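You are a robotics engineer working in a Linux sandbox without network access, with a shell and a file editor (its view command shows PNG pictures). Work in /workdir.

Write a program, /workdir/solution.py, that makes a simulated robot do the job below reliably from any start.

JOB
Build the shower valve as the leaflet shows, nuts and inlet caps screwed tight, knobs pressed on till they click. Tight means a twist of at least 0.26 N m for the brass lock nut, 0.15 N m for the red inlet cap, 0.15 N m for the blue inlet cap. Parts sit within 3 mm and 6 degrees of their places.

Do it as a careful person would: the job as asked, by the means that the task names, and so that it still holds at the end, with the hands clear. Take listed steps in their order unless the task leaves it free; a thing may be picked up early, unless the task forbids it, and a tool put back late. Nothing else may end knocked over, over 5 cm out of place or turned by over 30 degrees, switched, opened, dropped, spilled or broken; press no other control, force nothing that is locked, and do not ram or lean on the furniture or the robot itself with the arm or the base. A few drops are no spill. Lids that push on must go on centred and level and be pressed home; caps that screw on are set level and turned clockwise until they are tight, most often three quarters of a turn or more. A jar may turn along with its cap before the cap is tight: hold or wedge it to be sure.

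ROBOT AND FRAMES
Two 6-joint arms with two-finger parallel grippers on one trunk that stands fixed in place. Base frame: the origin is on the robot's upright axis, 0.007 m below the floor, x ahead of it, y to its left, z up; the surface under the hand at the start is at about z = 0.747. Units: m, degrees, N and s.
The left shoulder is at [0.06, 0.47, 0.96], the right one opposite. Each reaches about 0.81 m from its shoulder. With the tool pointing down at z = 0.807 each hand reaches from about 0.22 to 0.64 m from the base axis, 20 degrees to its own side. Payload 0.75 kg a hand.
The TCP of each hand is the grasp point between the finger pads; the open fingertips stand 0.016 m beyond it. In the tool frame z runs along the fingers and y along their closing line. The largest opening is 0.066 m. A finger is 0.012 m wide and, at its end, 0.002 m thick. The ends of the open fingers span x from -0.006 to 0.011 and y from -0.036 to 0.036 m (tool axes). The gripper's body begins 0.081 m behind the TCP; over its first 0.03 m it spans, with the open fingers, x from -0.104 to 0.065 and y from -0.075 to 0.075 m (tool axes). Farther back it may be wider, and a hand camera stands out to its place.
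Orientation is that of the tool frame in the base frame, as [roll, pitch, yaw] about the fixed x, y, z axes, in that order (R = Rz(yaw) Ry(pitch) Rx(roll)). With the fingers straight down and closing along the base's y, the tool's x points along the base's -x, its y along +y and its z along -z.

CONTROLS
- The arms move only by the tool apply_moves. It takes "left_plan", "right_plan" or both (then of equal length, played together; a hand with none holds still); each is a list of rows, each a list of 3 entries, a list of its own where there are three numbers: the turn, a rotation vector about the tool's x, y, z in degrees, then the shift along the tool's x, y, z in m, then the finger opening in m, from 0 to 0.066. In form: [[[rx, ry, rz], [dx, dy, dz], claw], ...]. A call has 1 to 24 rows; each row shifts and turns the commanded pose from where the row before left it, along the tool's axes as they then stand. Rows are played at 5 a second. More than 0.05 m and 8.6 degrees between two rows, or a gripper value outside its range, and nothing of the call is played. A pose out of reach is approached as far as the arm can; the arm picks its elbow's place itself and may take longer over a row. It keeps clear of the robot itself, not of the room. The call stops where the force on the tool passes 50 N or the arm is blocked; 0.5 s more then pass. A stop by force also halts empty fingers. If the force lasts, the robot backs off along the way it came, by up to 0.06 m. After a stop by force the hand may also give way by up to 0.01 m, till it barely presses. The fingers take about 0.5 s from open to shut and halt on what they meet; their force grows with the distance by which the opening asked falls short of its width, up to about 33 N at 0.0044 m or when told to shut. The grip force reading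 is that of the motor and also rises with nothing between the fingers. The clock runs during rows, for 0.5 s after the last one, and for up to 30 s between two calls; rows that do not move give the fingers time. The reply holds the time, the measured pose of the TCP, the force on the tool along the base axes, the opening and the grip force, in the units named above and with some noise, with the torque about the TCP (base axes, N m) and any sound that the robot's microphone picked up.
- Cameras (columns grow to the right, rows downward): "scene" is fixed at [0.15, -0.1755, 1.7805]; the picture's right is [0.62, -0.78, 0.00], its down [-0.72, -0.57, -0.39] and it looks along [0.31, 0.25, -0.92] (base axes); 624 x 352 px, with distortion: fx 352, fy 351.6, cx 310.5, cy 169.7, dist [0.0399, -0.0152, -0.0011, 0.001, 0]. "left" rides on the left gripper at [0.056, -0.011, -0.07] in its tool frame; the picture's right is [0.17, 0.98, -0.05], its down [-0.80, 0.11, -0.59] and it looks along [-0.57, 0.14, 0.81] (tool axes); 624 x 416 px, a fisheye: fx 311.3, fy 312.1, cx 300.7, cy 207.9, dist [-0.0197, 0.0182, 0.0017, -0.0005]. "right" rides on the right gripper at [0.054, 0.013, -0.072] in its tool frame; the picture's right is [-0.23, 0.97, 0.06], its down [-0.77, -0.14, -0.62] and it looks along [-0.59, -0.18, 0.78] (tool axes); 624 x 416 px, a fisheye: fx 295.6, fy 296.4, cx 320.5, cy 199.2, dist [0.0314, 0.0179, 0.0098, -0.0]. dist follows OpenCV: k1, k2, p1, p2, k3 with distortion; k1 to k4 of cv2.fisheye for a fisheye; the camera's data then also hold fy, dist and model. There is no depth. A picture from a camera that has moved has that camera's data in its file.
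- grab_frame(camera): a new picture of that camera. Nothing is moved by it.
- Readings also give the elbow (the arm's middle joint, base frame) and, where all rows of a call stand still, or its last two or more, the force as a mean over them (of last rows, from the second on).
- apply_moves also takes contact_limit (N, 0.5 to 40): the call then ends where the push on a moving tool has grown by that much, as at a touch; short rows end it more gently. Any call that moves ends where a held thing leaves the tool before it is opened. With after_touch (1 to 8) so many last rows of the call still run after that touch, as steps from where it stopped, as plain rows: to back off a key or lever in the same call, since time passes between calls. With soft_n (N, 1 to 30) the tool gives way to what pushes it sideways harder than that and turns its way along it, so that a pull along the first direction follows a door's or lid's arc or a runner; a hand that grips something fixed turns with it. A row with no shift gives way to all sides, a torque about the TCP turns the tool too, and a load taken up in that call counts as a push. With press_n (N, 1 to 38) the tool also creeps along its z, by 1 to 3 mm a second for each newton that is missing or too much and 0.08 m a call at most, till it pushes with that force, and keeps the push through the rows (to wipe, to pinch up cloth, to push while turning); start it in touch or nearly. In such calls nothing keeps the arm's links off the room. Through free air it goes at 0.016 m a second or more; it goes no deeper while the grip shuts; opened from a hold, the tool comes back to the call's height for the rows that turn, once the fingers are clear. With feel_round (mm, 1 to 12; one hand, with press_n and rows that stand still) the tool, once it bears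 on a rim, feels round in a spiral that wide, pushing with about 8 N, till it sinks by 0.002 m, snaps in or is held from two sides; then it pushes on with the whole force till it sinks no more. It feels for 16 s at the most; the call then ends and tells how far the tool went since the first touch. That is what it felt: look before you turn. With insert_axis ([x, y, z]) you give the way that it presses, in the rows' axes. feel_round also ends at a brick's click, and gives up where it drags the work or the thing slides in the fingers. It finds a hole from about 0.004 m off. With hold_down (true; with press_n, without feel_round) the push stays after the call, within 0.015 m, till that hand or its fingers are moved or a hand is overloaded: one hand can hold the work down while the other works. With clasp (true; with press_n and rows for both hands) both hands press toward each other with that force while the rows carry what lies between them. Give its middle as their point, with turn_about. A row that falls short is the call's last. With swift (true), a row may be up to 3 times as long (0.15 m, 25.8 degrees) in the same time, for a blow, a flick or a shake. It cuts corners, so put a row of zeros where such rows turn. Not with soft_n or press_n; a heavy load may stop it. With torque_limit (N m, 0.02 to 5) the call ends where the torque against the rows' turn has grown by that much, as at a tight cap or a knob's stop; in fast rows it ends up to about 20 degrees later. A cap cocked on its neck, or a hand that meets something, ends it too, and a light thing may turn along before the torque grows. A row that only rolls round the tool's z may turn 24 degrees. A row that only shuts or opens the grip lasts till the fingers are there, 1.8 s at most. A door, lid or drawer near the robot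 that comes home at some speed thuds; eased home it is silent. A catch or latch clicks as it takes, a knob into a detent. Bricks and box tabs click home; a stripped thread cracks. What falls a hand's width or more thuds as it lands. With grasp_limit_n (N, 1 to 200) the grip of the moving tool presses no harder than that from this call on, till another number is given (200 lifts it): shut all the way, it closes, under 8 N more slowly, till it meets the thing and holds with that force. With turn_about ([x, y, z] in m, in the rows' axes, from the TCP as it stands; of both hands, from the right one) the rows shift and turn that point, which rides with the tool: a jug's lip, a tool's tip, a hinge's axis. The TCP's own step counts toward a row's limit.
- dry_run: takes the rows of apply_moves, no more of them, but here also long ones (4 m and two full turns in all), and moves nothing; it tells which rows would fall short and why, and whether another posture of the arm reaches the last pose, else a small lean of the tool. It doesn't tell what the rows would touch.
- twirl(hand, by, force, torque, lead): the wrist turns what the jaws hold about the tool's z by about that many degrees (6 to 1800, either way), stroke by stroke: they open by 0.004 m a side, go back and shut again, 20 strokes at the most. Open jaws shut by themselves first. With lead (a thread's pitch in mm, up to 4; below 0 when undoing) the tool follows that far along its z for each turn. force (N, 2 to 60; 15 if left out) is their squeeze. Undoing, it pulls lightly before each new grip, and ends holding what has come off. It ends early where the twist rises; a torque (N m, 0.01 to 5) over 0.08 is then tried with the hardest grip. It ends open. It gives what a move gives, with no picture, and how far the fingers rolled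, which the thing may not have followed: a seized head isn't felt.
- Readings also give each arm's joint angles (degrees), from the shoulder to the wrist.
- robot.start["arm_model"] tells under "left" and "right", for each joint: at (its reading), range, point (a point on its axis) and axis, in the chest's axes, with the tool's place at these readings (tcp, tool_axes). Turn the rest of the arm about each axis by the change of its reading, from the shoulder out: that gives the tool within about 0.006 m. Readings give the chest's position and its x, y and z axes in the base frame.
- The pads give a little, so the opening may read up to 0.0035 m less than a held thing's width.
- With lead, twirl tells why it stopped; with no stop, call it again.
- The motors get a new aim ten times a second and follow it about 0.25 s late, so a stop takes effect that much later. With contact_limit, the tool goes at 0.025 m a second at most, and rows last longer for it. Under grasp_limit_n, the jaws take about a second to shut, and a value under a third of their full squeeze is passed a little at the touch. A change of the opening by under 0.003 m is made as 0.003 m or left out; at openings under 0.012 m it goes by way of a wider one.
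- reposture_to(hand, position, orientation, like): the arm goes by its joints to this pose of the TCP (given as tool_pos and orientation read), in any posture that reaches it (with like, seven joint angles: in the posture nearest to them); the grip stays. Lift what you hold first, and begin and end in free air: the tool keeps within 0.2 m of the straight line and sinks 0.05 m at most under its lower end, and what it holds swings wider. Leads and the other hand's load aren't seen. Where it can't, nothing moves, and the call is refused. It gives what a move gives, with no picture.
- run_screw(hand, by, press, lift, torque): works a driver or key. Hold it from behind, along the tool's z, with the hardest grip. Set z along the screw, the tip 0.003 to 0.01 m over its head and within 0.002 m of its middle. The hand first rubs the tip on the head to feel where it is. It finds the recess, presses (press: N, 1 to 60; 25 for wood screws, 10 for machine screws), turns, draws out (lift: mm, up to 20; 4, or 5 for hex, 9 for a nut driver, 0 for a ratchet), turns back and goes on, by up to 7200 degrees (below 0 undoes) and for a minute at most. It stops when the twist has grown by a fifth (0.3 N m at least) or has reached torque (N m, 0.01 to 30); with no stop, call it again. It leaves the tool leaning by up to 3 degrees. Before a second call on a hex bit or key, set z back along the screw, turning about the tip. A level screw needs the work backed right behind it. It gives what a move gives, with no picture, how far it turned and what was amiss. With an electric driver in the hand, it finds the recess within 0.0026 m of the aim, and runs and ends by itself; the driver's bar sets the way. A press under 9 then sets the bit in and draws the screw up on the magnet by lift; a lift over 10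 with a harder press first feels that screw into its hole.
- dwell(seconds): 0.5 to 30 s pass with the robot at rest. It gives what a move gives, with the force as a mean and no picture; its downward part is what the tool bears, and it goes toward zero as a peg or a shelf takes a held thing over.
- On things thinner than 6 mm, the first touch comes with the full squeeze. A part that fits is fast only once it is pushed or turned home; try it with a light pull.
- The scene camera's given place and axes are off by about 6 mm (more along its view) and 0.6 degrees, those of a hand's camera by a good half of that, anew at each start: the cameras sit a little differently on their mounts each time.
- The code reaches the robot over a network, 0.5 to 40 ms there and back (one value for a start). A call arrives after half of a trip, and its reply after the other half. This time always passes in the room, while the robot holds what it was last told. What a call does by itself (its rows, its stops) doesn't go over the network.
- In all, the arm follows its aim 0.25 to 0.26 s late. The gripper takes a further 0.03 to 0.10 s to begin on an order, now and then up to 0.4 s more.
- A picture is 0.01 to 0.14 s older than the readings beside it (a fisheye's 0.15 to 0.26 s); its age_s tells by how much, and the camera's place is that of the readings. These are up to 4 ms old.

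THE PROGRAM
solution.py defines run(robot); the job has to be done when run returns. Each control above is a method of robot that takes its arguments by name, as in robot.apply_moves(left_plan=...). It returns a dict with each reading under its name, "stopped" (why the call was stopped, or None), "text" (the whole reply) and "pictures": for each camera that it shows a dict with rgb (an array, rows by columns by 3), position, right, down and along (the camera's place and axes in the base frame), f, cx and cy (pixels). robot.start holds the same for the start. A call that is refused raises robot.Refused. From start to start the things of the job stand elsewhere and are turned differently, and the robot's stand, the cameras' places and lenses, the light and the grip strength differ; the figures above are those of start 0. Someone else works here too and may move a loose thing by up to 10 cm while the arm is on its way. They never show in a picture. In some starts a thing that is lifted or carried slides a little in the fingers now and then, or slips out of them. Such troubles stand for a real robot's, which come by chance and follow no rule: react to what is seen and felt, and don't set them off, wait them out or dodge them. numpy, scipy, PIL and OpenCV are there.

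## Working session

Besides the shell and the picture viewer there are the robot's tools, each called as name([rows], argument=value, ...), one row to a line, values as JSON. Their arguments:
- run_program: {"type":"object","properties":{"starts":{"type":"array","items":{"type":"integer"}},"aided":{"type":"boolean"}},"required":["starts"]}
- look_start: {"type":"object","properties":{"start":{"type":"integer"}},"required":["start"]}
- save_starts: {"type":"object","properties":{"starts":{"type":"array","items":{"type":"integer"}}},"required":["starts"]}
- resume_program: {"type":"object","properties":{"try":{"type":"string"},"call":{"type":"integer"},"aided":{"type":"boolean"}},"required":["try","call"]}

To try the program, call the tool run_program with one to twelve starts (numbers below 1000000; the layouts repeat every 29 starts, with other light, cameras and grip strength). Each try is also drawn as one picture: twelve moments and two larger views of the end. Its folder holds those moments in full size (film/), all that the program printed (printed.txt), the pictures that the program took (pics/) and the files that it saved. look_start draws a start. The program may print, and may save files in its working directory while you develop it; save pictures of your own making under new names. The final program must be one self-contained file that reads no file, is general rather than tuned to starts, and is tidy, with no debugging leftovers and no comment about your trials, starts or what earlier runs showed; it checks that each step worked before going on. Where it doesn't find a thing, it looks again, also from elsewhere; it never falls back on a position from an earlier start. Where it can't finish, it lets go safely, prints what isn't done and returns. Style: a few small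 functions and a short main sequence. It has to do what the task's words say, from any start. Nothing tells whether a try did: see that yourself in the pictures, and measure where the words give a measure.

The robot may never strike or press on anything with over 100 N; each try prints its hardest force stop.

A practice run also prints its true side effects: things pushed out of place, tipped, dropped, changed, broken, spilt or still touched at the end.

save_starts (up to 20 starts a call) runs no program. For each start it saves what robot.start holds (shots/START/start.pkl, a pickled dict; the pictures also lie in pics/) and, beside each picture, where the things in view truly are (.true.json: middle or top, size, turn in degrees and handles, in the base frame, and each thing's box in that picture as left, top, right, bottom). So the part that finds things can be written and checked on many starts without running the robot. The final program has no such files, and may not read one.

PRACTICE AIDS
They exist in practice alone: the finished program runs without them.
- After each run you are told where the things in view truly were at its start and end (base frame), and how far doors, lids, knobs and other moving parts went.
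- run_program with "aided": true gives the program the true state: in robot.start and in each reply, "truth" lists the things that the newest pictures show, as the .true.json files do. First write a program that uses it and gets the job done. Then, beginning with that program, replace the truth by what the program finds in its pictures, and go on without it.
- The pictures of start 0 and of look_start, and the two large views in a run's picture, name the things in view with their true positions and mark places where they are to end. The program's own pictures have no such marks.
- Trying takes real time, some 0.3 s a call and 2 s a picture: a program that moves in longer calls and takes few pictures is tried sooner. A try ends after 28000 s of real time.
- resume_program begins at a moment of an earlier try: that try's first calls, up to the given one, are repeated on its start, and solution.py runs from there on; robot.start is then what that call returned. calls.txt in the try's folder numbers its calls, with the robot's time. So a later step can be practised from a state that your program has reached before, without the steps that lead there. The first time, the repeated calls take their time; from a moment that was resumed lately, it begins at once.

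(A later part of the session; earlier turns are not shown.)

View /workdir/tmp/a.png

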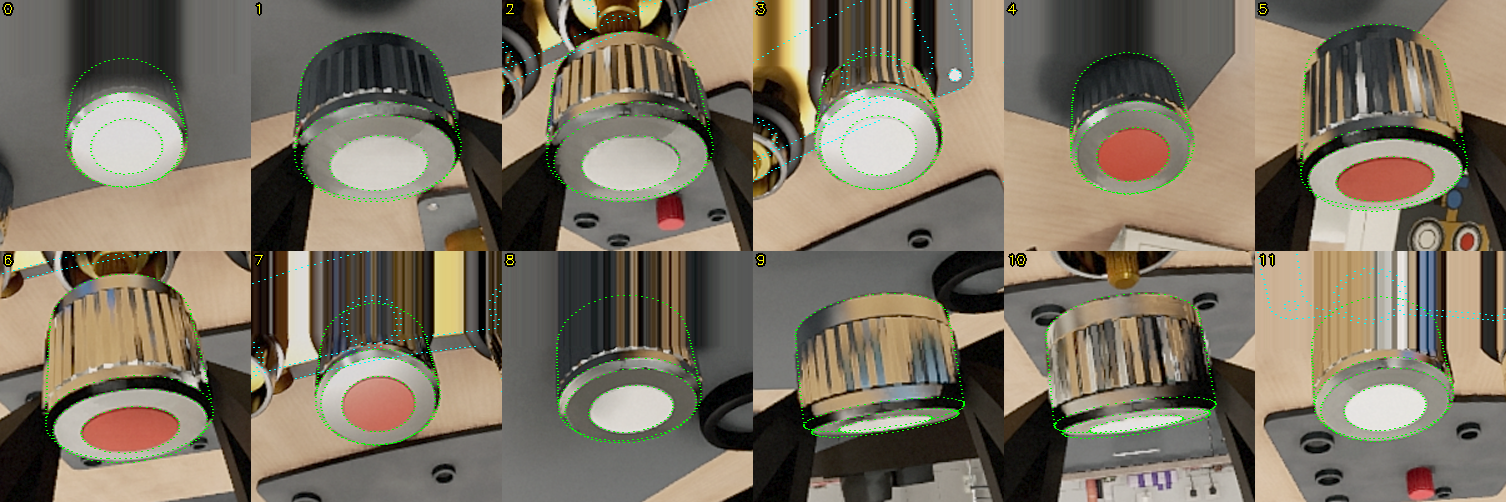

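```bash
cd /workdir; ls src dev tmp | head -150; wc -l src/*.py dev/lib.py dev/exp.py; cat src/a_geometry.py src/b_arm.py
```

```text
dev:
__pycache__
base.py
ed.py
edge.py
exp.py
lib.py
sfm.py
t1.py
t10.py
t11.py
t12.py
t13.py
t14.py
t15.py
t16.py
t17.py
t18.py
t19.py
t2.py
t20.py
t21.py
t22.py
t23.py
t3.py
t4.py
t5.py
t6.py
t7.py
t8.py
t9.py
tools.py

src:
a_geometry.py
b_arm.py
c_view.py
d_body.py
e_parts.py
f_bench.py
g_handling.py

tmp:
B005.pkl
a.png
cal0.pkl
cal1.pkl
cal10.pkl
cal14.pkl
cal20.pkl
cal22.pkl
cal23.pkl
cal3.pkl
cal5.pkl
cal7.pkl
cal8.pkl
det.pkl
det0.pkl
det1.pkl
det14.pkl
det20.pkl
det22.pkl
det23.pkl
det3.pkl
det5.pkl
det7.pkl
det8.pkl
dyn.npy
j.pkl
k.pkl
l062.png
l069.png
s0_left.png
s0_right.png
s0_scene.png
scenes0.png
scenes1.png
scenes2.png
sfm005.pkl
state0_a.pkl
state0_b.pkl
state0_c.pkl
state0_d.pkl
state0_e.pkl
state0_f.pkl
state0_g.pkl
state0_h.pkl
stats.py
stats2.py
   75 src/a_geometry.py
  198 src/b_arm.py
  171 src/c_view.py
  184 src/d_body.py
  213 src/e_parts.py
  163 src/f_bench.py
   51 src/g_handling.py
   73 dev/lib.py
  105 dev/exp.py
 1233 total
"""Builds the shower valve of the leaflet with two soft arms and their hand cameras."""
import itertools
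from dataclasses import dataclass, replace
from functools import cached_property, lru_cache

import cv2
import numpy as np
from scipy.optimize import least_squares
from scipy.spatial.transform import Rotation

MM, DEG = 0.001, np.pi / 180
X, Y, UP = np.eye(3)


class Trouble(Exception):
    """A step did not work."""


# ---------------------------------------------------------------- geometry

def turn(vector):
    return cv2.Rodrigues(np.asarray(vector, float))[0]


def turn_of(rotation):
    return Rotation.from_matrix(rotation[:3, :3]).as_rotvec()


def frame(rotation=np.eye(3), at=(0, 0, 0)):
    pose = np.eye(4)
    pose[:3, :3], pose[:3, 3] = rotation, at
    return pose


def inverse(pose):
    return frame(pose[:3, :3].T, -pose[:3, :3].T @ pose[:3, 3])


def carry(pose, points):
    return np.asarray(points) @ pose[:3, :3].T + pose[:3, 3]


def nudged(pose, shift, spin=(0, 0, 0)):
    """The pose shifted, and turned about its own origin, both in the outer axes."""
    return frame(turn(spin) @ pose[:3, :3], pose[:3, 3] + shift)


def gap(pose, other):
    """The shift and turn that lead from the other pose to this one."""
    return np.r_[pose[:3, 3] - other[:3, 3], turn_of(pose[:3, :3] @ other[:3, :3].T)]


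def length(vectors):
    return np.sqrt(np.einsum('...i,...i', vectors, vectors))


def unit(vectors):
    return vectors / (length(vectors)[..., None] + 1e-12)


def swing(a, b):
    """The shortest turn from direction a to direction b."""
    axis = np.cross(a, b)
    return unit(axis) * np.arctan2(length(axis), a @ b)


def tilt(pose):
    return np.arccos(np.clip(pose[2, 2], -1, 1))


def pointing(at, yaw, lean=0.0):
    """A tool pose with the fingers down, then swung by lean toward the direction yaw."""
    return frame(turn(UP * yaw) @ turn(Y * (np.pi - lean)), at)


# ---------------------------------------------------------------- arms

SHOULDER = {'left': np.array([0.06, 0.47, 0.96]), 'right': np.array([0.06, -0.47, 0.96])}
UPPER_ARM, FOREARM, WRIST_TO_TCP = np.array([0.06, 0, 0.3]), 0.3, 0.1997
JOINT_RANGE = np.array([[-120, -100, 32, -150, 15, -165], [120, 66, 172, 150, 120, 165]]) * DEG
STIFFNESS = np.array([100, 265, 227, 60, 60, 10.4])
OPEN, FINGERTIP = 0.066, 0.016
# Cross sections of a finger in the tool frame (mm): x from and to, y from and to beyond its pad, z.
FINGER = np.array([(-1.4, 8.4, 0, 2.5, 16), (-10.5, 13.7, 2.6, 13.5, -10), (-19.5, 19, 5.2, 24.5, -35),
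                   (-24, 29, 6, 26, -50), (-30, 29, 6, 26, -65), (-30, 24, 6, 30, -81)])


def forward(side, joints):
    """The tool pose at these joint angles."""
    upper = turn(UP * joints[0]) @ turn(Y * joints[1])
    fore = upper @ turn(Y * joints[2])
    tool = fore @ turn(UP * joints[3]) @ turn(Y * joints[4]) @ turn(UP * joints[5])
    return frame(tool, SHOULDER[side] + upper @ UPPER_ARM + FOREARM * fore[:, 2] + WRIST_TO_TCP * tool[:, 2])


def joints_for(side, pose):
    """The joint angles for a tool pose; the arm is stretched where the pose is too far."""
    wrist = pose[:3, 3] - WRIST_TO_TCP * pose[:3, 2] - SHOULDER[side]
    upper, crank = length(UPPER_ARM), np.arctan2(UPPER_ARM[0], UPPER_ARM[2])
    bend = np.arccos(np.clip((wrist @ wrist - upper ** 2 - FOREARM ** 2) / (2 * upper * FOREARM), -1, 1))
    waist = np.arctan2(wrist[1], wrist[0])
    lift = (np.arctan2(length(wrist[:2]), wrist[2]) - crank
            - np.arctan2(FOREARM * np.sin(bend), upper + FOREARM * np.cos(bend)))
    rest = (turn(UP * waist) @ turn(Y * (lift + bend + crank))).T @ pose[:3, :3]
    return np.array([waist, lift, bend + crank, np.arctan2(rest[1, 2], rest[0, 2]),
                     np.arccos(np.clip(rest[2, 2], -1, 1)), np.arctan2(rest[2, 1], -rest[2, 0])])


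def aim_for(side, joints, senses, push):
    """The aim that brings the joints there against sag and against friction in these senses, pressing down so."""
    pose = forward(side, joints)
    stretch = length((carry(pose, -0.15 * UP) - SHOULDER[side])[:2]) - 0.5
    lead = senses * [0.08, 1.15 + 1.7 * stretch, 0.27, 0.08, 0.12, 0.1] - [0, 1.47 + 3.2 * stretch, 0, 0, 0, 0]
    if push:
        levers = [(forward(side, joints + 0.001 * axis) - pose)[2, 3] / 0.001 for axis in np.eye(6)]
        return joints + lead * DEG - push * np.array(levers) / STIFFNESS
    return joints + lead * DEG


def path_between(side, start, end, step, twist):
    """Tool poses from one posture to another, with all joints turning evenly."""
    distance = length(gap(forward(side, end), forward(side, start))[:3])
    count = int(max(distance / step, abs(end - start).max() / twist)) + 1
    return [forward(side, joints) for joints in np.linspace(start, end, count + 1)]


def line(start, end):
    """Poses along the straight way from one pose to another."""
    shift, spin = np.split(gap(end, start), 2)
    return [nudged(start, k * shift, k * spin) for k in np.linspace(0, 1, int(length(shift) / 0.02) + 2)[1:]]


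@lru_cache(maxsize=64)
def hull(opening):
    """Points on the fingers and on the front of the gripper's body, in the tool frame."""
    points = list(itertools.product(np.linspace(-45, 35, 9), np.linspace(-75, 75, 16), [-81]))
    points += itertools.product(np.linspace(-104, 65, 18), np.linspace(-30, 30, 7), [-76, -110])
    for z in np.r_[16:-20:-3, -20:-82:-6]:
        x0, x1, y0, y1 = (np.interp(-z, -FINGER[:, 4], column) for column in FINGER.T[:4])
        across = np.linspace(y0, y1, 3) + opening / 2 / MM
        points += itertools.product(np.linspace(x0, x1, 5), np.r_[across, -across], [z])
    return np.array(points) * MM


def rows_along(poses, claw):
    """Rows for apply_moves that lead from each pose to the next."""
    rows = []
    for start, end in zip(poses, poses[1:]):
        shift, spin = np.split(gap(end, start), 2)
        count = int(max(length(shift) / 0.049, length(spin) / (8.5 * DEG))) + 1
        for k in range(count):
            axes = turn(spin * k / count) @ start[:3, :3]
            rows.append([list(spin @ axes / count / DEG), list(shift @ axes / count), claw])
    return rows


class Hand:
    """One arm. Its poses are true ones: the readings corrected by the calibrated joint offsets."""

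    def __init__(self, robot, side):
        self.robot, self.side, self.reply = robot, side, robot.start
        self.offsets = np.zeros(6)
        self.given_mount = inverse(self.read_pose) @ camera_pose(robot.start['pictures'][side])
        self.mount = self.given_mount
        self.senses = np.zeros(6)
        self.aim = aim_for(side, self.joints, self.senses, 0)
        self.claw, self.sounds = OPEN, ''

    def reading(self, name):
        return np.array(self.reply[f'{self.side}_{name}'])

    @property
    def read_pose(self):
        rotation = Rotation.from_euler('xyz', self.reading('orientation'), degrees=True)
        return frame(rotation.as_matrix(), self.reading('tool_pos'))

    @property
    def joints(self):
        return joints_for(self.side, self.read_pose)

    @property
    def pose(self):
        return forward(self.side, self.joints + self.offsets)

    def camera_at(self, joints):
        return forward(self.side, joints + self.offsets) @ self.mount

    def bearing(self, point):
        """The direction from the shoulder to a point."""
        return np.arctan2(*(point[:2] - SHOULDER[self.side][:2])[::-1])

    def reaches(self, *poses):
        joints = np.array([joints_for(self.side, pose) for pose in poses])
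        return bool(((joints > JOINT_RANGE[0]) & (joints < JOINT_RANGE[1])).all())

    def eased(self, pose):
        """The pose, leant outward about the TCP as far as the arm needs to reach it."""
        across = turn(UP * self.bearing(pose[:3, 3]))[:, 1]
        for _ in range(45):
            joints = joints_for(self.side, pose)
            if joints[2] > JOINT_RANGE[0, 2] - 2 * DEG and joints[1] < JOINT_RANGE[1, 1] + 1 * DEG:
                break
            pose = nudged(pose, 0, -across * DEG)
        return pose

    def call(self, control, **arguments):
        self.reply = getattr(self.robot, control)(**arguments)
        self.sounds += str(self.reply.get('heard', ''))
        return self.reply

    def rest(self, count):
        return [[[0, 0, 0], [0, 0, 0], self.claw]] * count

    def play(self, rows, **options):
        for first in range(0, len(rows), 24):
            if self.call('apply_moves', **{self.side + '_plan': rows[first:first + 24]}, **options)['stopped']:
                self.senses = np.zeros(6)
                self.aim = aim_for(self.side, self.joints, self.senses, 0)
                break
        return self.reply

    def move(self, *poses, push=None, step=0.04, pause=1, **options):
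        """Moves through the poses: in touch with a push (N), else freely, learning from where the hand lands."""
        way, aims, runs = [self.joints], [self.aim], np.zeros(6)
        for pose in poses:
            way.append(joints_for(self.side, pose) - self.offsets)
            leg = way[-1] - way[-2]
            runs = np.where(runs * leg < 0, 0, runs) + leg
            self.senses = np.clip(self.senses + leg / (0.12 * DEG), -1, 1)
            aims.append(aim_for(self.side, way[-1], self.senses, push))
        legs = [path_between(self.side, *leg, step, 8.4 * DEG) for leg in itertools.pairwise(aims)]
        self.aim = aims[-1]
        self.play([row for leg in legs for row in rows_along(leg, self.claw)] + self.rest(pause), **options)
        if push is None and not self.reply['stopped'] and self.reading('wrist_force')[2] < 7:
            miss = self.joints - way[-1]
            trust = np.interp(np.minimum(abs(runs), (runs + miss) * np.sign(runs)) / DEG, [0.1, 0.4, 2], [0, 0.4, 0.8])
            trust[[2, 4]] = np.minimum(trust[[2, 4]], trust[1])
            self.aim = self.aim + trust * miss
        return self.reply

    def glide(self, pose, **options):
        return self.move(*map(self.eased, line(self.pose, pose)), **options)

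    def travel(self, pose, height):
        """Goes up to the height, over to the pose and down to it."""
        def raised(low):
            return nudged(low, UP * max(0, height - low[2, 3]))

        rise, fall = line(self.pose, raised(self.pose)), line(raised(pose), pose)
        ends = (joints_for(self.side, self.eased(raised(end))) for end in (self.pose, pose))
        over = [raised(between) for between in path_between(self.side, *ends, 0.07, 15 * DEG)[1:]]
        return self.move(*map(self.eased, rise + over + fall))

    def settle(self, pose, within=1 * MM, tries=4):
        """Repeats small moves until the TCP rests at the pose; tells whether it does."""
        for _ in range(tries):
            self.glide(pose, step=0.008)
            miss = gap(pose, self.pose)
            if length(miss[:2]) < within and abs(miss[2]) < 1.3 * within:
                return True
        return False

    def grip(self, opening, **options):
        self.claw = float(np.clip(opening, 0, OPEN))
        self.play(self.rest(2), **options)

    def look(self):
        self.call('dwell', seconds=0.5)
        picture = self.robot.grab_frame(camera=self.side)['pictures'][self.side]
        joints = joints_for(self.side, camera_pose(picture) @ inverse(self.given_mount))
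        return HandView(picture, self, joints, float(self.reading('width')))
```

```bash
cd /workdir; cat src/c_view.py src/d_body.py
```

```text
# ---------------------------------------------------------------- pictures

SIGHT = 0.42
RED, BLUE, GOLD, WHITE, DARK = range(8, 13)


def camera_pose(picture):
    axes = np.array([picture['right'], picture['down'], picture['along']]).T
    return frame(Rotation.from_matrix(axes).as_matrix(), picture['position'])


def sample(image, pixels):
    """The image at sub-pixel places; zero outside it."""
    grid = pixels.astype(np.float32).reshape(-1, pixels.shape[-2], 2)
    return cv2.remap(image, grid, None, cv2.INTER_LINEAR).reshape(pixels.shape[:-1] + image.shape[2:])


class View:
    """A picture with the lens and the place of its camera."""

    def __init__(self, picture):
        self.picture = picture

    @cached_property
    def image(self):
        return cv2.GaussianBlur(np.asarray(self.picture['rgb'], np.float32), (0, 0), 0.7)

    @property
    def camera(self):
        return camera_pose(self.picture)

    def pixels(self, points):
        """Where points of the camera's frame show in the picture."""
        k, (x, y, z) = [float(c) for c in self.picture['dist']], np.moveaxis(points, -1, 0)
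        if self.picture['model'] == 'fisheye':
            radius = np.hypot(x, y) + 1e-12
            angle = np.arctan2(radius, z)
            t = np.minimum(angle * angle, 2.2)
            gain = angle * (1 + t * (k[0] + t * (k[1] + t * (k[2] + t * k[3])))) / radius
            u, v = x * gain, y * gain
        else:
            x, y = x / z, y / z
            t = np.minimum(x * x + y * y, 1.5)
            gain = 1 + t * (k[0] + t * (k[1] + t * k[4])) + 2 * k[2] * y + 2 * k[3] * x
            u, v = x * gain + k[3] * t, y * gain + k[2] * t
        return np.stack([u * self.picture['f'] + self.picture['cx'], v * self.picture['fy'] + self.picture['cy']], -1)

    def trace(self, points, tangents):
        """Pixels and picture normals of edge points of the camera's frame."""
        pixels = self.pixels(points)
        along = unit(self.pixels(points + 0.2 * MM * tangents) - pixels)
        return pixels, along[..., ::-1] * [-1, 1]

    @cached_property
    def free(self):
        """One where the picture shows the room."""
        return np.pad(np.ones(np.array(self.image.shape[:2]) - 8, np.float32), 4)

    @cached_property
    def cues(self):
        """Maps from 0 to 100: edges across each of eight directions, then each of the hues."""
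        dx, dy = (cv2.Sobel(np.sqrt(self.image + 10), -1, *order, scale=0.125) for order in ((1, 0), (0, 1)))
        slopes = [length(dx * np.cos(angle) + dy * np.sin(angle)) for angle in np.float32(np.arange(8) * np.pi / 8)]
        maps = [1 - 0.1 / (np.maximum(slopes[k] - slopes[k - 4], 0) ** 2 + 0.1) for k in range(8)]
        red, green, blue = np.moveaxis(self.image, -1, 0)
        hues = [((red - green - np.maximum(green - blue, 0)) / (red + 20), 0.15, 0.35),
                ((blue - red) / (blue + 20), 0.15, 0.33),
                ((np.minimum(red, 1.4 * green) - blue) / (red + 10), 0.35, 0.65),
                (np.minimum(red, blue), 110, 200), (-np.maximum(red, blue), -110, -55)]
        maps += [np.clip((value - low) / (high - low), 0, 1) for value, low, high in hues]
        return np.array([np.int8(100 * cue * self.free) for cue in maps])

    @cached_property
    def loose_cues(self):
        """The cues with some leeway in place, and edges only as far as they stand out."""
        maps = self.cues.copy()
        for edges in maps[:8]:
            wide = cv2.GaussianBlur(cv2.dilate(np.float32(edges), np.ones((2, 2))), (0, 0), 0.8)
            edges[:] = wide - 0.8 * cv2.blur(wide, (17, 17))
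        return maps

    def blank(self, points):
        """Takes what lies within these points of the room out of the picture."""
        pixels = self.pixels(carry(inverse(self.camera), points))
        cv2.fillConvexPoly(self.free, cv2.convexHull(np.int32(pixels.round())), 0)

    def plain_round(self, points):
        """How far round each point of the room the picture shows neither an edge nor white paper."""
        busy = (cv2.blur(np.float32(self.cues[:8].max(0)), (3, 3)) > 25) | (self.free < 0.5)
        busy |= self.image.min(2) > np.maximum(170, 0.85 * self.image.max(2))
        seen = carry(inverse(self.camera), points)
        room = sample(cv2.distanceTransform(np.uint8(~busy), cv2.DIST_L2, 3), self.pixels(seen))
        return room * length(seen) / self.picture['f'] * (length(seen) < SIGHT)

    def nearest_edges(self, pixels, normals, reach):
        """How far along each normal the best edge lies, and whether there is one."""
        steps = np.arange(-reach - 1, reach + 1.01, 0.5)
        line = pixels[:, None] + normals[:, None] * steps[:, None]
        across = (normals[:, ::-1] * [-1, 1])[:, None]
        profile = sum(sample(self.image, line + k * across) for k in (-1, 0, 1)) / 3
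        slope = length(profile[:, 2:] - profile[:, :-2]) * (sample(self.free, line[:, 1:-1]) > 0.5)
        before, peak, after = slope[:, :-2], slope[:, 1:-1], slope[:, 2:]
        merit = ((peak >= before) & (peak > after) & (peak > 5) & (before * after > 0)) \
            * np.minimum(peak, 25 + 0.1 * peak) * np.exp(-(steps[2:-2] / reach) ** 2)
        best = np.arange(len(pixels)), merit.argmax(1)
        curve = np.minimum(before[best] - 2 * peak[best] + after[best], -1e-6)
        return steps[2:-2][best[1]] + 0.25 * (before[best] - after[best]) / curve, merit[best] > 0


class HandView(View):
    """A picture of a hand camera, placed by the joint angles and the hand's calibration."""

    def __init__(self, picture, hand, joints, opening):
        super().__init__(picture)
        self.hand, self.joints, self.opening = hand, joints, opening

    @property
    def tool(self):
        return forward(self.hand.side, self.joints + self.hand.offsets)

    @property
    def camera(self):
        return self.hand.camera_at(self.joints)

    @cached_property
    def free(self):
        fingers = np.zeros(self.image.shape[:2], np.float32)
        for side, sections in itertools.product((-1, 1), itertools.pairwise(FINGER * MM)):
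            corners = [(x, side * (y + self.opening / 2), section[4])
                       for section in sections for x in section[:2] for y in section[2:4]]
            pixels = self.pixels(carry(inverse(self.hand.mount), corners))
            cv2.fillConvexPoly(fingers, cv2.convexHull(np.int32(pixels.round())), 1)
        return super().free * (1 - cv2.dilate(fingers, np.ones((7, 7))))


def fit_edges(views, pose, edges_of, reaches, doubt):
    """Moves a pose until the model's edges lie on those of the pictures.

    edges_of(eye) gives the points and tangents seen from an eye in the model's frame; doubt is how far
    each of the pose's six values may be off. Returns the pose, the share of edges found and the fit's
    information matrix.
    """
    first, prior = pose, np.diag(1 / np.asarray(doubt) ** 2)
    cameras = [view.camera for view in views]
    for reach in reaches:
        slopes, misses, found = (np.concatenate(column) for column in zip(
            *[edge_misses(view, camera, pose, edges_of, reach) for view, camera in zip(views, cameras)]))
        change = np.zeros(6)
        for width in (reach / 2, reach / 3, reach / 4):
            weight = found / (1 + ((misses - slopes @ change) / width) ** 2) / max(1, width) ** 2
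            information = slopes.T * weight @ slopes
            change = np.linalg.solve(information + prior, slopes.T * weight @ misses - prior @ gap(pose, first))
        pose = nudged(pose, change[:3], change[3:])
    share = np.sum(found & (abs(misses - slopes @ change) < 0.8)) / (len(found) + 10)
    return pose, share, information


def edge_misses(view, camera, pose, edges_of, reach):
    """For each visible edge point: how the pose moves it, how far off its edge is, whether one is there."""
    relative = inverse(camera) @ pose
    points, tangents = edges_of(inverse(relative)[:3, 3])
    seen = carry(relative, points)
    pixels, normals = view.trace(seen, tangents @ relative[:3, :3].T)
    misses, found = view.nearest_edges(pixels, normals, reach)
    moved = view.pixels(seen + 0.1 * MM * camera[:3, None, :3]) - pixels
    slopes = (moved * normals).sum(-1).T / (0.1 * MM)
    slopes = np.c_[slopes, np.cross(points @ pose[:3, :3].T, slopes)]
    free = sample(view.free, pixels) > 0.5
    return slopes[free], misses[free] * found[free], found[free]


# ---------------------------------------------------------------- the valve body
# Shapes are in nominal millimetres; the size of the whole kit is measured during calibration.
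# A slab is (x, y, half length, half width, corner radius, top).

BORES = [(-65.45, 18.5), (0, 18.5), (65.45, 18.5)]
INLETS = [(-33.65, -35.9), (33.65, -35.9)]
BORE_TOP, INLET_TOP = 56, 41.3
PLATE, BLOCK = (0, 0, 110, 70, 11.6, 8), (0, 18.5, 91, 25.1, 12.5, 33.7)
LABELS = [(x, -59.5, 18.8, 7.15, 0.01, 8.2) for x, _ in INLETS]


def discs(centres, radius, top):
    return [(x, y, radius, radius, radius, top) for x, y in centres]


BODY_LINES = ([PLATE, BLOCK] + LABELS + discs(itertools.product((-99, 99), (-59, 59)), 3.35, 9.9)
              + discs(BORES, 11, BORE_TOP) + discs(BORES, 13.1, BORE_TOP)
              + discs(INLETS, 7.3, INLET_TOP) + discs(INLETS, 9.65, INLET_TOP))
BODY_SLABS = ([BLOCK] + discs(BORES, 13.5, BORE_TOP) + discs(BORES, 17, 42)
              + discs(INLETS, 10, INLET_TOP) + discs(INLETS, 13, 32)
              + [slab for s in (-1, 1) for slab in
                 [(34 * s, -20, 7, 20, 1, 28), (50 * s, -36, 14, 11, 1, 30), (66 * s, 52, 11, 10, 1, 30)]])


def outline(slab, spacing):
    """Points round the top of a slab, and the outward normals there."""
    x, y, half_x, half_y, radius, top = slab
    a, b = half_x - radius, half_y - radius
    knots = np.cumsum(np.array([0] + [2 * b, np.pi * radius / 2, 2 * a, np.pi * radius / 2] * 2) + 1e-9)
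    along = np.arange(spacing / 2, knots[-1], spacing)
    angle = np.interp(along, knots, np.arange(9) // 2 * np.pi / 2)
    normals = np.c_[np.cos(angle), np.sin(angle), 0 * angle]
    core = np.c_[x + a * np.interp(along, knots, [1, 1, 1, -1, -1, -1, -1, 1, 1]),
                 y + b * np.interp(along, knots, [-1, 1, 1, 1, 1, -1, -1, -1, -1]), 0 * angle + top]
    return core + radius * normals, normals


def beside(points, slab):
    """How far points lie outside a slab, seen from above."""
    x, y, half_x, half_y, radius, _ = slab
    return np.hypot(np.maximum(abs(points[..., 0] - x) - half_x + radius, 0),
                    np.maximum(abs(points[..., 1] - y) - half_y + radius, 0)) - radius


def hidden(points, eye, slabs):
    """Which points the slabs hide from the eye."""
    rays = (eye - points) / np.maximum(eye[2] - points[:, 2:], 1)
    covered = np.zeros(len(points), bool)
    for slab in slabs:
        low = np.flatnonzero(~covered & (points[:, 2] < slab[5] - 1))
        rise = (slab[5] - points[low, 2:]) * np.linspace(0.05, 1, 6)
        covered[low] = (beside(points[low, None] + rays[low, None] * rise[..., None], slab) < 1).any(1)
    return covered


class Body:
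    """The valve body: its pose, the kit's size in metres per nominal millimetre, and what stands on it."""
    points, normals = (np.concatenate(column) for column in zip(*[outline(slab, 3) for slab in BODY_LINES]))

    def __init__(self, pose, size):
        self.pose, self.size, self.slabs = pose, size, list(BODY_SLABS)

    def edges(self, eye):
        eye = eye / self.size
        flank = (beside(self.points, PLATE) > -0.1) & (((eye - self.points) * self.normals).sum(1) > 0)
        shown = ~flank & ~hidden(self.points, eye, self.slabs)
        return self.points[shown] * self.size, np.cross(UP, self.normals[shown])

    def hides(self, points, eye):
        return hidden(*(carry(inverse(self.pose), some) / self.size for some in (points, eye)), self.slabs)

    def spot(self, place, height):
        """The pose of a point of the body."""
        return self.pose @ frame(at=np.r_[place, height] * self.size)


def body_guesses(view, middle, span, yaws, size):
    """Likely poses of the body, from the look of its grey plate round the brass."""
    cell = 4 * MM

    def ground(half):
        steps = np.arange(-half, half + cell / 2, cell)
        return np.stack(np.meshgrid(steps, steps, [PLATE[5] * size], indexing='ij'), -1)[:, :, 0]

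    field, patch = ground(span + 0.14) + middle, ground(0.14)
    pixels = view.pixels(carry(inverse(view.camera), field))
    red, _, blue = np.moveaxis(sample(view.image, pixels), -1, 0)
    free = sample(view.free, pixels) > 0.5
    warmth = np.maximum(red, 2.5 * (red - blue))
    warm = (np.clip(warmth / np.percentile(warmth[free], 80), 0.4, 0.8) - 0.6) * free
    guesses = []
    for yaw in yaws:
        local = (patch @ turn(UP * yaw) / size).reshape(-1, 3)
        rim = beside(local, PLATE)
        brass = hidden(local, (view.camera[:3, 3] - middle) @ turn(UP * yaw) / size, BODY_SLABS)
        zones = [(rim < 0) & ~brass, brass, (rim > 0) & (rim < 14)]
        pattern = sum(weight * zone / zone.sum() for weight, zone in zip((-2, 1, 1), zones))
        match = cv2.matchTemplate(np.float32(warm), np.float32(pattern).reshape(patch.shape[:2]), cv2.TM_CCORR)
        place = field[tuple(np.array(np.unravel_index(match.argmax(), match.shape)) + len(patch) // 2)]
        guesses.append((match.max(), frame(turn(UP * yaw), [place[0], place[1], middle[2]])))
    return [pose for _, pose in sorted(guesses, key=lambda guess: -guess[0])[:4]]


def find_body(view, body, span, yaws):
    """The best fit of the body in a picture, searched within span of where it is thought to be."""
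    best = None, 0, None
    for guess in body_guesses(view, body.pose[:3, 3], span, yaws, body.size):
        for stretch in (0, 0.05, -0.05):
            start = nudged(guess, stretch * (guess[:3, 3] - view.camera[:3, 3]))
            fit = fit_edges([view], start, body.edges, (12, 9, 7, 5, 4, 3, 2, 1.5), [0.02] * 3 + [4 * DEG] * 3)
            best = max(best, fit, key=lambda candidate: candidate[1])
            if best[1] > 0.7:
                return best
    return best


# ---------------------------------------------------------------- calibration

def vantage(hand, target, distance, yaw, lean):
    """The tool pose from which the camera sees the target just ahead of the fingertips."""
    pose = pointing(np.zeros(3), yaw, lean)
    return nudged(pose, target - carry(pose @ hand.mount, distance * unit(np.array([0, -0.3, 1]))))


def first_sight(hand):
    """Looks over the middle of the table from several places until the body is found."""
    for place in ((0.44, 0.03), (0.42, 0.13), (0.42, -0.07), (0.52, 0.03), (0.34, 0.03), (0.4, 0.22)):
        body = Body(frame(at=[*place, 0.742]), 1.06 * MM)
        middle = body.pose[:3, 3]
        poses = [vantage(hand, middle, 0.4, hand.bearing(middle), lean * DEG) for lean in range(5, 45, 5)]
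        hand.move(next(filter(hand.reaches, poses)))
        view = hand.look()
        body.pose, share, _ = find_body(view, body, 0.2, np.arange(0, 360, 8) * DEG)
        if share > 0.55:
            return body
    raise Trouble('the valve body is not found')


def solve_calibration(body, hands, sights):
    """Fits joint offsets, camera mounts and the body's pose and size to the sightings."""
    anchor = frame(turn(UP * np.arctan2(body.pose[1, 0], body.pose[0, 0])), [*body.pose[:2, 3], 0.742])
    doubt = np.r_[0.1, 0.1, 0.015, 0.1 * DEG, 0.1 * DEG, 1, 0.06 * MM,
                  ([1 * DEG, 1.5 * DEG, 2 * DEG] + [3 * DEG] * 3 + [3 * MM] * 3 + [0.25 * DEG] * 3) * len(hands)]

    def misses(scaled):
        values = scaled * doubt
        body.pose, body.size = nudged(anchor, values[:3], values[3:6]), 1.06 * MM + values[6]
        for hand, own in zip(hands, values[7:].reshape(-1, 12)):
            hand.offsets, hand.mount = own[:6], nudged(hand.given_mount, own[6:9], own[9:])
        errors = [weight @ gap(hand.camera_at(joints) @ frame(seen[:3, :3], seen[:3, 3] * body.size), body.pose)
                  for hand, joints, seen, weight in sights]
        return np.concatenate([scaled] + [error / (1 + error @ error / 30) ** 0.25 for error in errors])

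    misses(least_squares(misses, np.zeros(len(doubt)), method='lm', xtol=1e-4, ftol=1e-4).x)


def calibrate(body, hand, hands, sights):
    """Looks at the body from many postures and learns from that where the hand truly is."""
    play = np.diag(np.array([0.25 * MM] * 3 + [0.06 * DEG] * 3) ** 2)
    count = len(sights)
    for distance, yaw, lean, roll in ((0.34, 0, 10, 0), (0.28, 0, 0, 0), (0.28, 0, 25, 0), (0.28, 30, 20, 20),
                                      (0.25, 0, 0, 60), (0.27, -20, 15, 120), (0.27, 0, 0, 150), (0.22, 0, 0, 0),
                                      (0.28, -30, 20, -20), (0.25, 0, 0, -60), (0.27, 20, 15, -120),
                                      (0.27, 0, 0, -150)):
        middle = body.spot((0, 0), 30)[:3, 3]
        poses = [vantage(hand, middle, distance, hand.bearing(middle) + yaw * DEG, more * DEG)
                 @ frame(turn(-UP * roll * DEG)) for more in range(lean, 50, 3)]
        poses = [nudged(pose, UP * max(0, middle[2] + 0.11 - pose[2, 3])) for pose in poses]
        pose = next(filter(hand.reaches, poses), None)
        if pose is None:
            continue
        hand.move(pose)
        view = hand.look()
        heading = np.arctan2(body.pose[1, 0], body.pose[0, 0])
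        seen, share, information = find_body(view, body, 0.06, heading + np.arange(-12, 13, 6) * DEG)
        if share > 0.55:
            seen = inverse(view.camera) @ seen
            weight = np.linalg.cholesky(np.linalg.inv(np.linalg.inv(information) + play)).T
            sights.append((hand, view.joints, frame(seen[:3, :3], seen[:3, 3] / body.size), weight))
            solve_calibration(body, hands, sights)
    if len(sights) < count + 5:
        raise Trouble(f'the {hand.side} hand sees too little of the body')
```

```bash
cd /workdir; cat src/e_parts.py
```

```text
# ---------------------------------------------------------------- loose parts

@dataclass(frozen=True)
class Kind:
    """A sort of part: drums (radius, foot, top) and further rims (radius, height) in nominal millimetres."""
    name: str
    height: float
    drums: tuple
    rims: tuple
    paint: tuple
    bore: float = 0

    @cached_property
    def radius(self):
        return max(drum[0] for drum in self.drums)

    @cached_property
    def circles(self):
        circles = [(radius, end) for radius, *ends in self.drums for end in ends] + list(self.rims)
        rounds = [outline(*discs([(0, 0)], *circle), 0.6 + self.radius / 20) for circle in circles]
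        points, normals = (np.concatenate(column) for column in zip(*rounds))
        return points, np.cross(UP, normals)

    @cached_property
    def spots(self):
        ring = np.array([turn(UP * angle)[:, 0] for angle in np.arange(0, 360, 15) * DEG])
        return (np.concatenate([radius * ring + height * UP for _, radius, height in self.paint]),
                np.repeat([hue for hue, *_ in self.paint], len(ring)))

    def hides(self, points, eye):
        """Which points, given in the part's frame, it hides from the eye."""
        rays = eye - points
        nearest = -(points * rays)[:, :2].sum(1) / (length(rays[:, :2]) ** 2 + 1e-9)
        covered = np.zeros(len(points), bool)
        for radius, foot, top in self.drums:
            ends = np.clip((np.array([[foot + 0.2], [top - 0.2]]) - points[:, 2]) / (rays[:, 2] + 1e-9), 0, 1)
            passing = points + rays * np.clip(nearest, ends.min(0), ends.max(0))[:, None]
            covered |= (ends[0] != ends[1]) & (length(passing[:, :2]) < radius - 0.05)
        leaving = points + rays * (self.height - points[:, 2:]) / (rays[:, 2:] + 1e-9)
        return covered & (np.maximum(length(points[:, :2]), length(leaving[:, :2])) > self.bore + 0.05)

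    def edges(self, eye):
        points, tangents = ([column] for column in self.circles)
        for radius, foot, top in self.drums:
            if length(eye[:2]) > radius + 0.12 * abs(eye[2]):
                heights = np.arange(foot + 1, top - 0.5, length(eye - UP * top) / length(eye[:2]))
                for angle in np.arctan2(eye[1], eye[0]) + np.arccos(radius / length(eye[:2])) * np.array([-1, 1]):
                    points.append(heights[:, None] * UP + radius * turn(UP * angle)[:, 0])
                    tangents.append(0 * points[-1] + UP)
        points, tangents = np.concatenate(points), np.concatenate(tangents)
        shown = ~self.hides(points, eye)
        return points[shown], tangents[shown]


STRAINER = Kind('strainer', 39, ((6.5, 0, 38.4),), ((6.5, 36.8), (6.5, 25), (6.5, 13)),
                ((WHITE, 3, 39), (DARK, 6.5, 31), (DARK, 6.5, 19)))
RED_CAP, BLUE_CAP = (Kind(name, 26, ((13.2, 0, 24.7),), ((12.3, 26),), ((hue, 8, 26), (hue, 13.2, 12)))
                     for name, hue in (('red cap', RED), ('blue cap', BLUE)))
CARTRIDGE = ((10.25, 1, 37), (7.4, 37.5, 59), (4.3, 60.2, 72))
FLOW = Kind('flow cartridge', 73, CARTRIDGE, ((10.25, 8), (3.05, 73)),
            ((BLUE, 10.3, 15), (BLUE, 10.3, 25), (GOLD, 7.4, 50)))
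THERMOSTAT = Kind('thermostat cartridge', 73, CARTRIDGE, ((3.05, 73),),
                  ((GOLD, 10.3, 34), (GOLD, 8.8, 37.5), (GOLD, 7.4, 50)))
NUT = Kind('lock nut', 15, ((16.5, 0, 14.7),), ((8, 15),), ((GOLD, 12, 15), (GOLD, 16.5, 8)))
STOP_RING = Kind('stop ring', 10, ((12.9, 0, 9.8),), ((7.8, 10), (7.8, 0)), ((GOLD, 10.4, 10),), 7.8)
SLEEVE = Kind('sleeve', 44, ((22.7, 0, 21.3), (20.1, 22, 43.9)), ((18, 44),), ((DARK, 8, 44),))
TRIM_RING = Kind('trim ring', 9, ((27, 0, 7),), ((21.1, 9), (21.1, 0)), ((DARK, 24, 9),), 21.1)
FLOW_KNOB, HEAT_KNOB = (Kind(name, top, ((20.7, 0, top - 2),), ((18.9, top), (12.1, top)), ((hue, 8, top),))
                        for name, top, hue in (('flow knob', 26, WHITE), ('temperature knob', 34, RED)))


@dataclass(eq=False)
class Part:
    """A part; the origin of its pose is the middle of its foot. Its host is the body, if that may hide some of it."""
    kind: Kind
    pose: np.ndarray
    size: float
    score: float = 0
    host: Body = None

    def exposed(self, points, eye):
        if not self.host:
            return np.ones(len(points), bool)
        return ~self.host.hides(carry(self.pose, points * self.size), carry(self.pose, eye))

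    def edges(self, eye):
        points, tangents = self.kind.edges(eye / self.size)
        shown = self.exposed(points, eye)
        return points[shown] * self.size, tangents[shown]

    def at(self, height):
        return carry(self.pose, UP * height * self.size)

    @property
    def middle(self):
        return self.at(self.kind.height / 2)

    @property
    def skin(self):
        return carry(self.pose, self.kind.circles[0][::3] * self.size)

    def resting(self, rest, ground):
        """The part turned as given, with its middle over a point of the ground that it rests on."""
        half, upright = self.kind.height / 2 * self.size, abs(rest[2, 2])
        middle = ground + UP * (half * upright + self.kind.radius * self.size * np.sqrt(max(0, 1 - upright ** 2)))
        return replace(self, pose=frame(rest, middle - half * rest[:, 2]))

    def pattern(self, view, camera):
        """The pixels at which the part should show in a view, and the cue expected at each."""
        relative = inverse(camera) @ self.pose
        eye = inverse(relative)[:3, 3]
        points, tangents = self.edges(eye)
        pixels, normals = view.trace(carry(relative, points), tangents @ relative[:3, :3].T)
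        directions = np.round(np.arctan2(normals[:, 1], normals[:, 0]) * 8 / np.pi).astype(int) % 8
        spots, hues = self.kind.spots
        shown = ~self.kind.hides(spots, eye / self.size) & self.exposed(spots, eye)
        return np.r_[pixels, view.pixels(carry(relative, spots[shown] * self.size))], np.r_[directions, hues[shown]]

    def likeness(self, view):
        """How well its edges and hues agree with a view, and how much of it is in sight."""
        pixels, cues = self.pattern(view, view.camera)
        values, shown = look_up(view.cues, cues, pixels), sample(view.free, pixels) > 0.5
        edges, hues = (values[some].sum() / max(some.sum(), 1) for some in (shown & (cues < 8), shown & (cues >= 8)))
        return 0.75 * edges + 0.25 * hues, shown.mean()

    def fitted(self, views, reaches, shift, lean):
        """The part moved onto the edges in the views, by about so much at most."""
        centre = UP * self.kind.height / 2 * self.size

        def edges(eye):
            points, tangents = self.edges(eye + centre)
            return points - centre, tangents

        doubt = np.r_[shift * np.ones(3), lean, lean, lean]
        pose = fit_edges(views, self.pose @ frame(at=centre), edges, reaches, doubt)[0]
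        return replace(self, pose=pose @ frame(at=-centre))

    def best_shift(self, view, camera, shifts):
        """The part moved by whichever of the shifts suits the view best, with a score for that."""
        pixels, cues = (column[::3] for column in self.pattern(view, camera))
        here, there = (view.pixels(carry(inverse(camera), self.middle + offset)) for offset in (0, shifts))
        weights = np.where(cues < 8, 1 / np.sum(cues < 8), 0.25 / max(np.sum(cues >= 8), 1))
        scores = look_up(view.loose_cues, cues, pixels + (there - here)[:, None]) @ weights
        return replace(self, pose=nudged(self.pose, shifts[scores.argmax()]), score=scores.max())

    def refound(self, view, span, lean):
        """The part's best fit in a close view, searched within span of its place."""
        camera = view.camera
        ray = unit(self.middle - camera[:3, 3])
        guesses = [self.best_shift(view, camera, grid(span, 0.5 * MM) + ray * depth * MM) for depth in (-4, 0, 4)]
        fits = [guess.fitted([view], (6, 4, 3, 2, 2, 1.5), 3 * MM, lean) for guess in guesses]
        return ranked([replace(fit, score=fit.likeness(view)[0]) for fit in fits])[0]

    @cached_property
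    def posts(self):
        """Upright cylinders (x, y, radius, top) that cover the part."""
        slant = np.sin(tilt(self.pose))
        return [(*centre[:2], radius * self.size, centre[2] + radius * self.size * slant + 1 * MM)
                for radius, foot, top in self.kind.drums
                for centre in map(self.at, np.linspace(foot, top, int((top - foot) * slant / 6) + 2))]


def grid(half, step):
    """Level shifts on a square grid."""
    return np.array(list(itertools.product(*[np.arange(-half, half + step / 2, step)] * 2, [0])))


def look_up(maps, cues, pixels):
    columns, rows = np.moveaxis((pixels + 0.5).astype(int), -1, 0)
    return maps[cues, rows.clip(0, maps.shape[1] - 1), columns.clip(0, maps.shape[2] - 1)] / np.float32(100)


def ranked(parts):
    return sorted(parts, key=lambda part: -part.score)


def sightings(view, kind, rests, body):
    """The likeliest places of a kind of part on the table in one view, resting in any of the given ways."""
    camera, within, part = view.camera, grid(18 * MM, 1.5 * MM), Part(kind, frame(), body.size)
    nodes = grid(0.72, 36 * MM) + [0.5, 0, body.pose[2, 3] + 5 * MM]
    seen = carry(inverse(camera), nodes + UP * 15 * MM)
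    nodes = nodes[(length(seen) < SIGHT) & (sample(cv2.blur(view.free, (21, 21)), view.pixels(seen)) > 0.2)]
    found = [part.resting(rest, node).best_shift(view, camera, within) for rest in rests for node in nodes]
    found = [part.fitted([view], (4, 3, 2, 2, 1.5), 5 * MM, 5 * DEG) for part in ranked(found)[:8 + len(rests) // 2]]
    return [replace(part, score=np.prod(part.likeness(view))) for part in found]


def in_sight(part, views, body):
    return [view for view in views if length(part.middle - view.camera[:3, 3]) < SIGHT
            and not body.hides([part.middle], view.camera[:3, 3])[0] and part.likeness(view)[1] > 0.6]


def confirmed(part, views, body):
    """The part fitted to all the views that show its place, scored by how well they agree."""
    views = in_sight(part, views, body)
    if not views:
        return replace(part, score=0)
    part = part.fitted(views, (6, 4, 3), 6 * MM, 5 * DEG)
    scores = sorted(part.fitted([view], (3, 2, 1.5), 2 * MM, 2 * DEG).likeness(view)[0] for view in views)
    return replace(part, score=np.average([0.45] + scores, weights=np.r_[0.3, np.linspace(1, 0.5, len(views))[::-1]]))


def distinct(parts, others=()):
    """The best of the parts that overlap neither each other nor the others."""
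    kept = []
    for part in ranked(parts):
        axis = np.linspace(part.at(part.kind.height / 6), part.at(part.kind.height * 5 / 6), 5)[:, None]
        if all(length((axis - np.linspace(other.at(0), other.at(other.kind.height), 7))[..., :2]).min()
               > 0.6 * (part.kind.radius + other.kind.radius) * part.size for other in [*others, *kept]):
            kept.append(part)
    return kept
```

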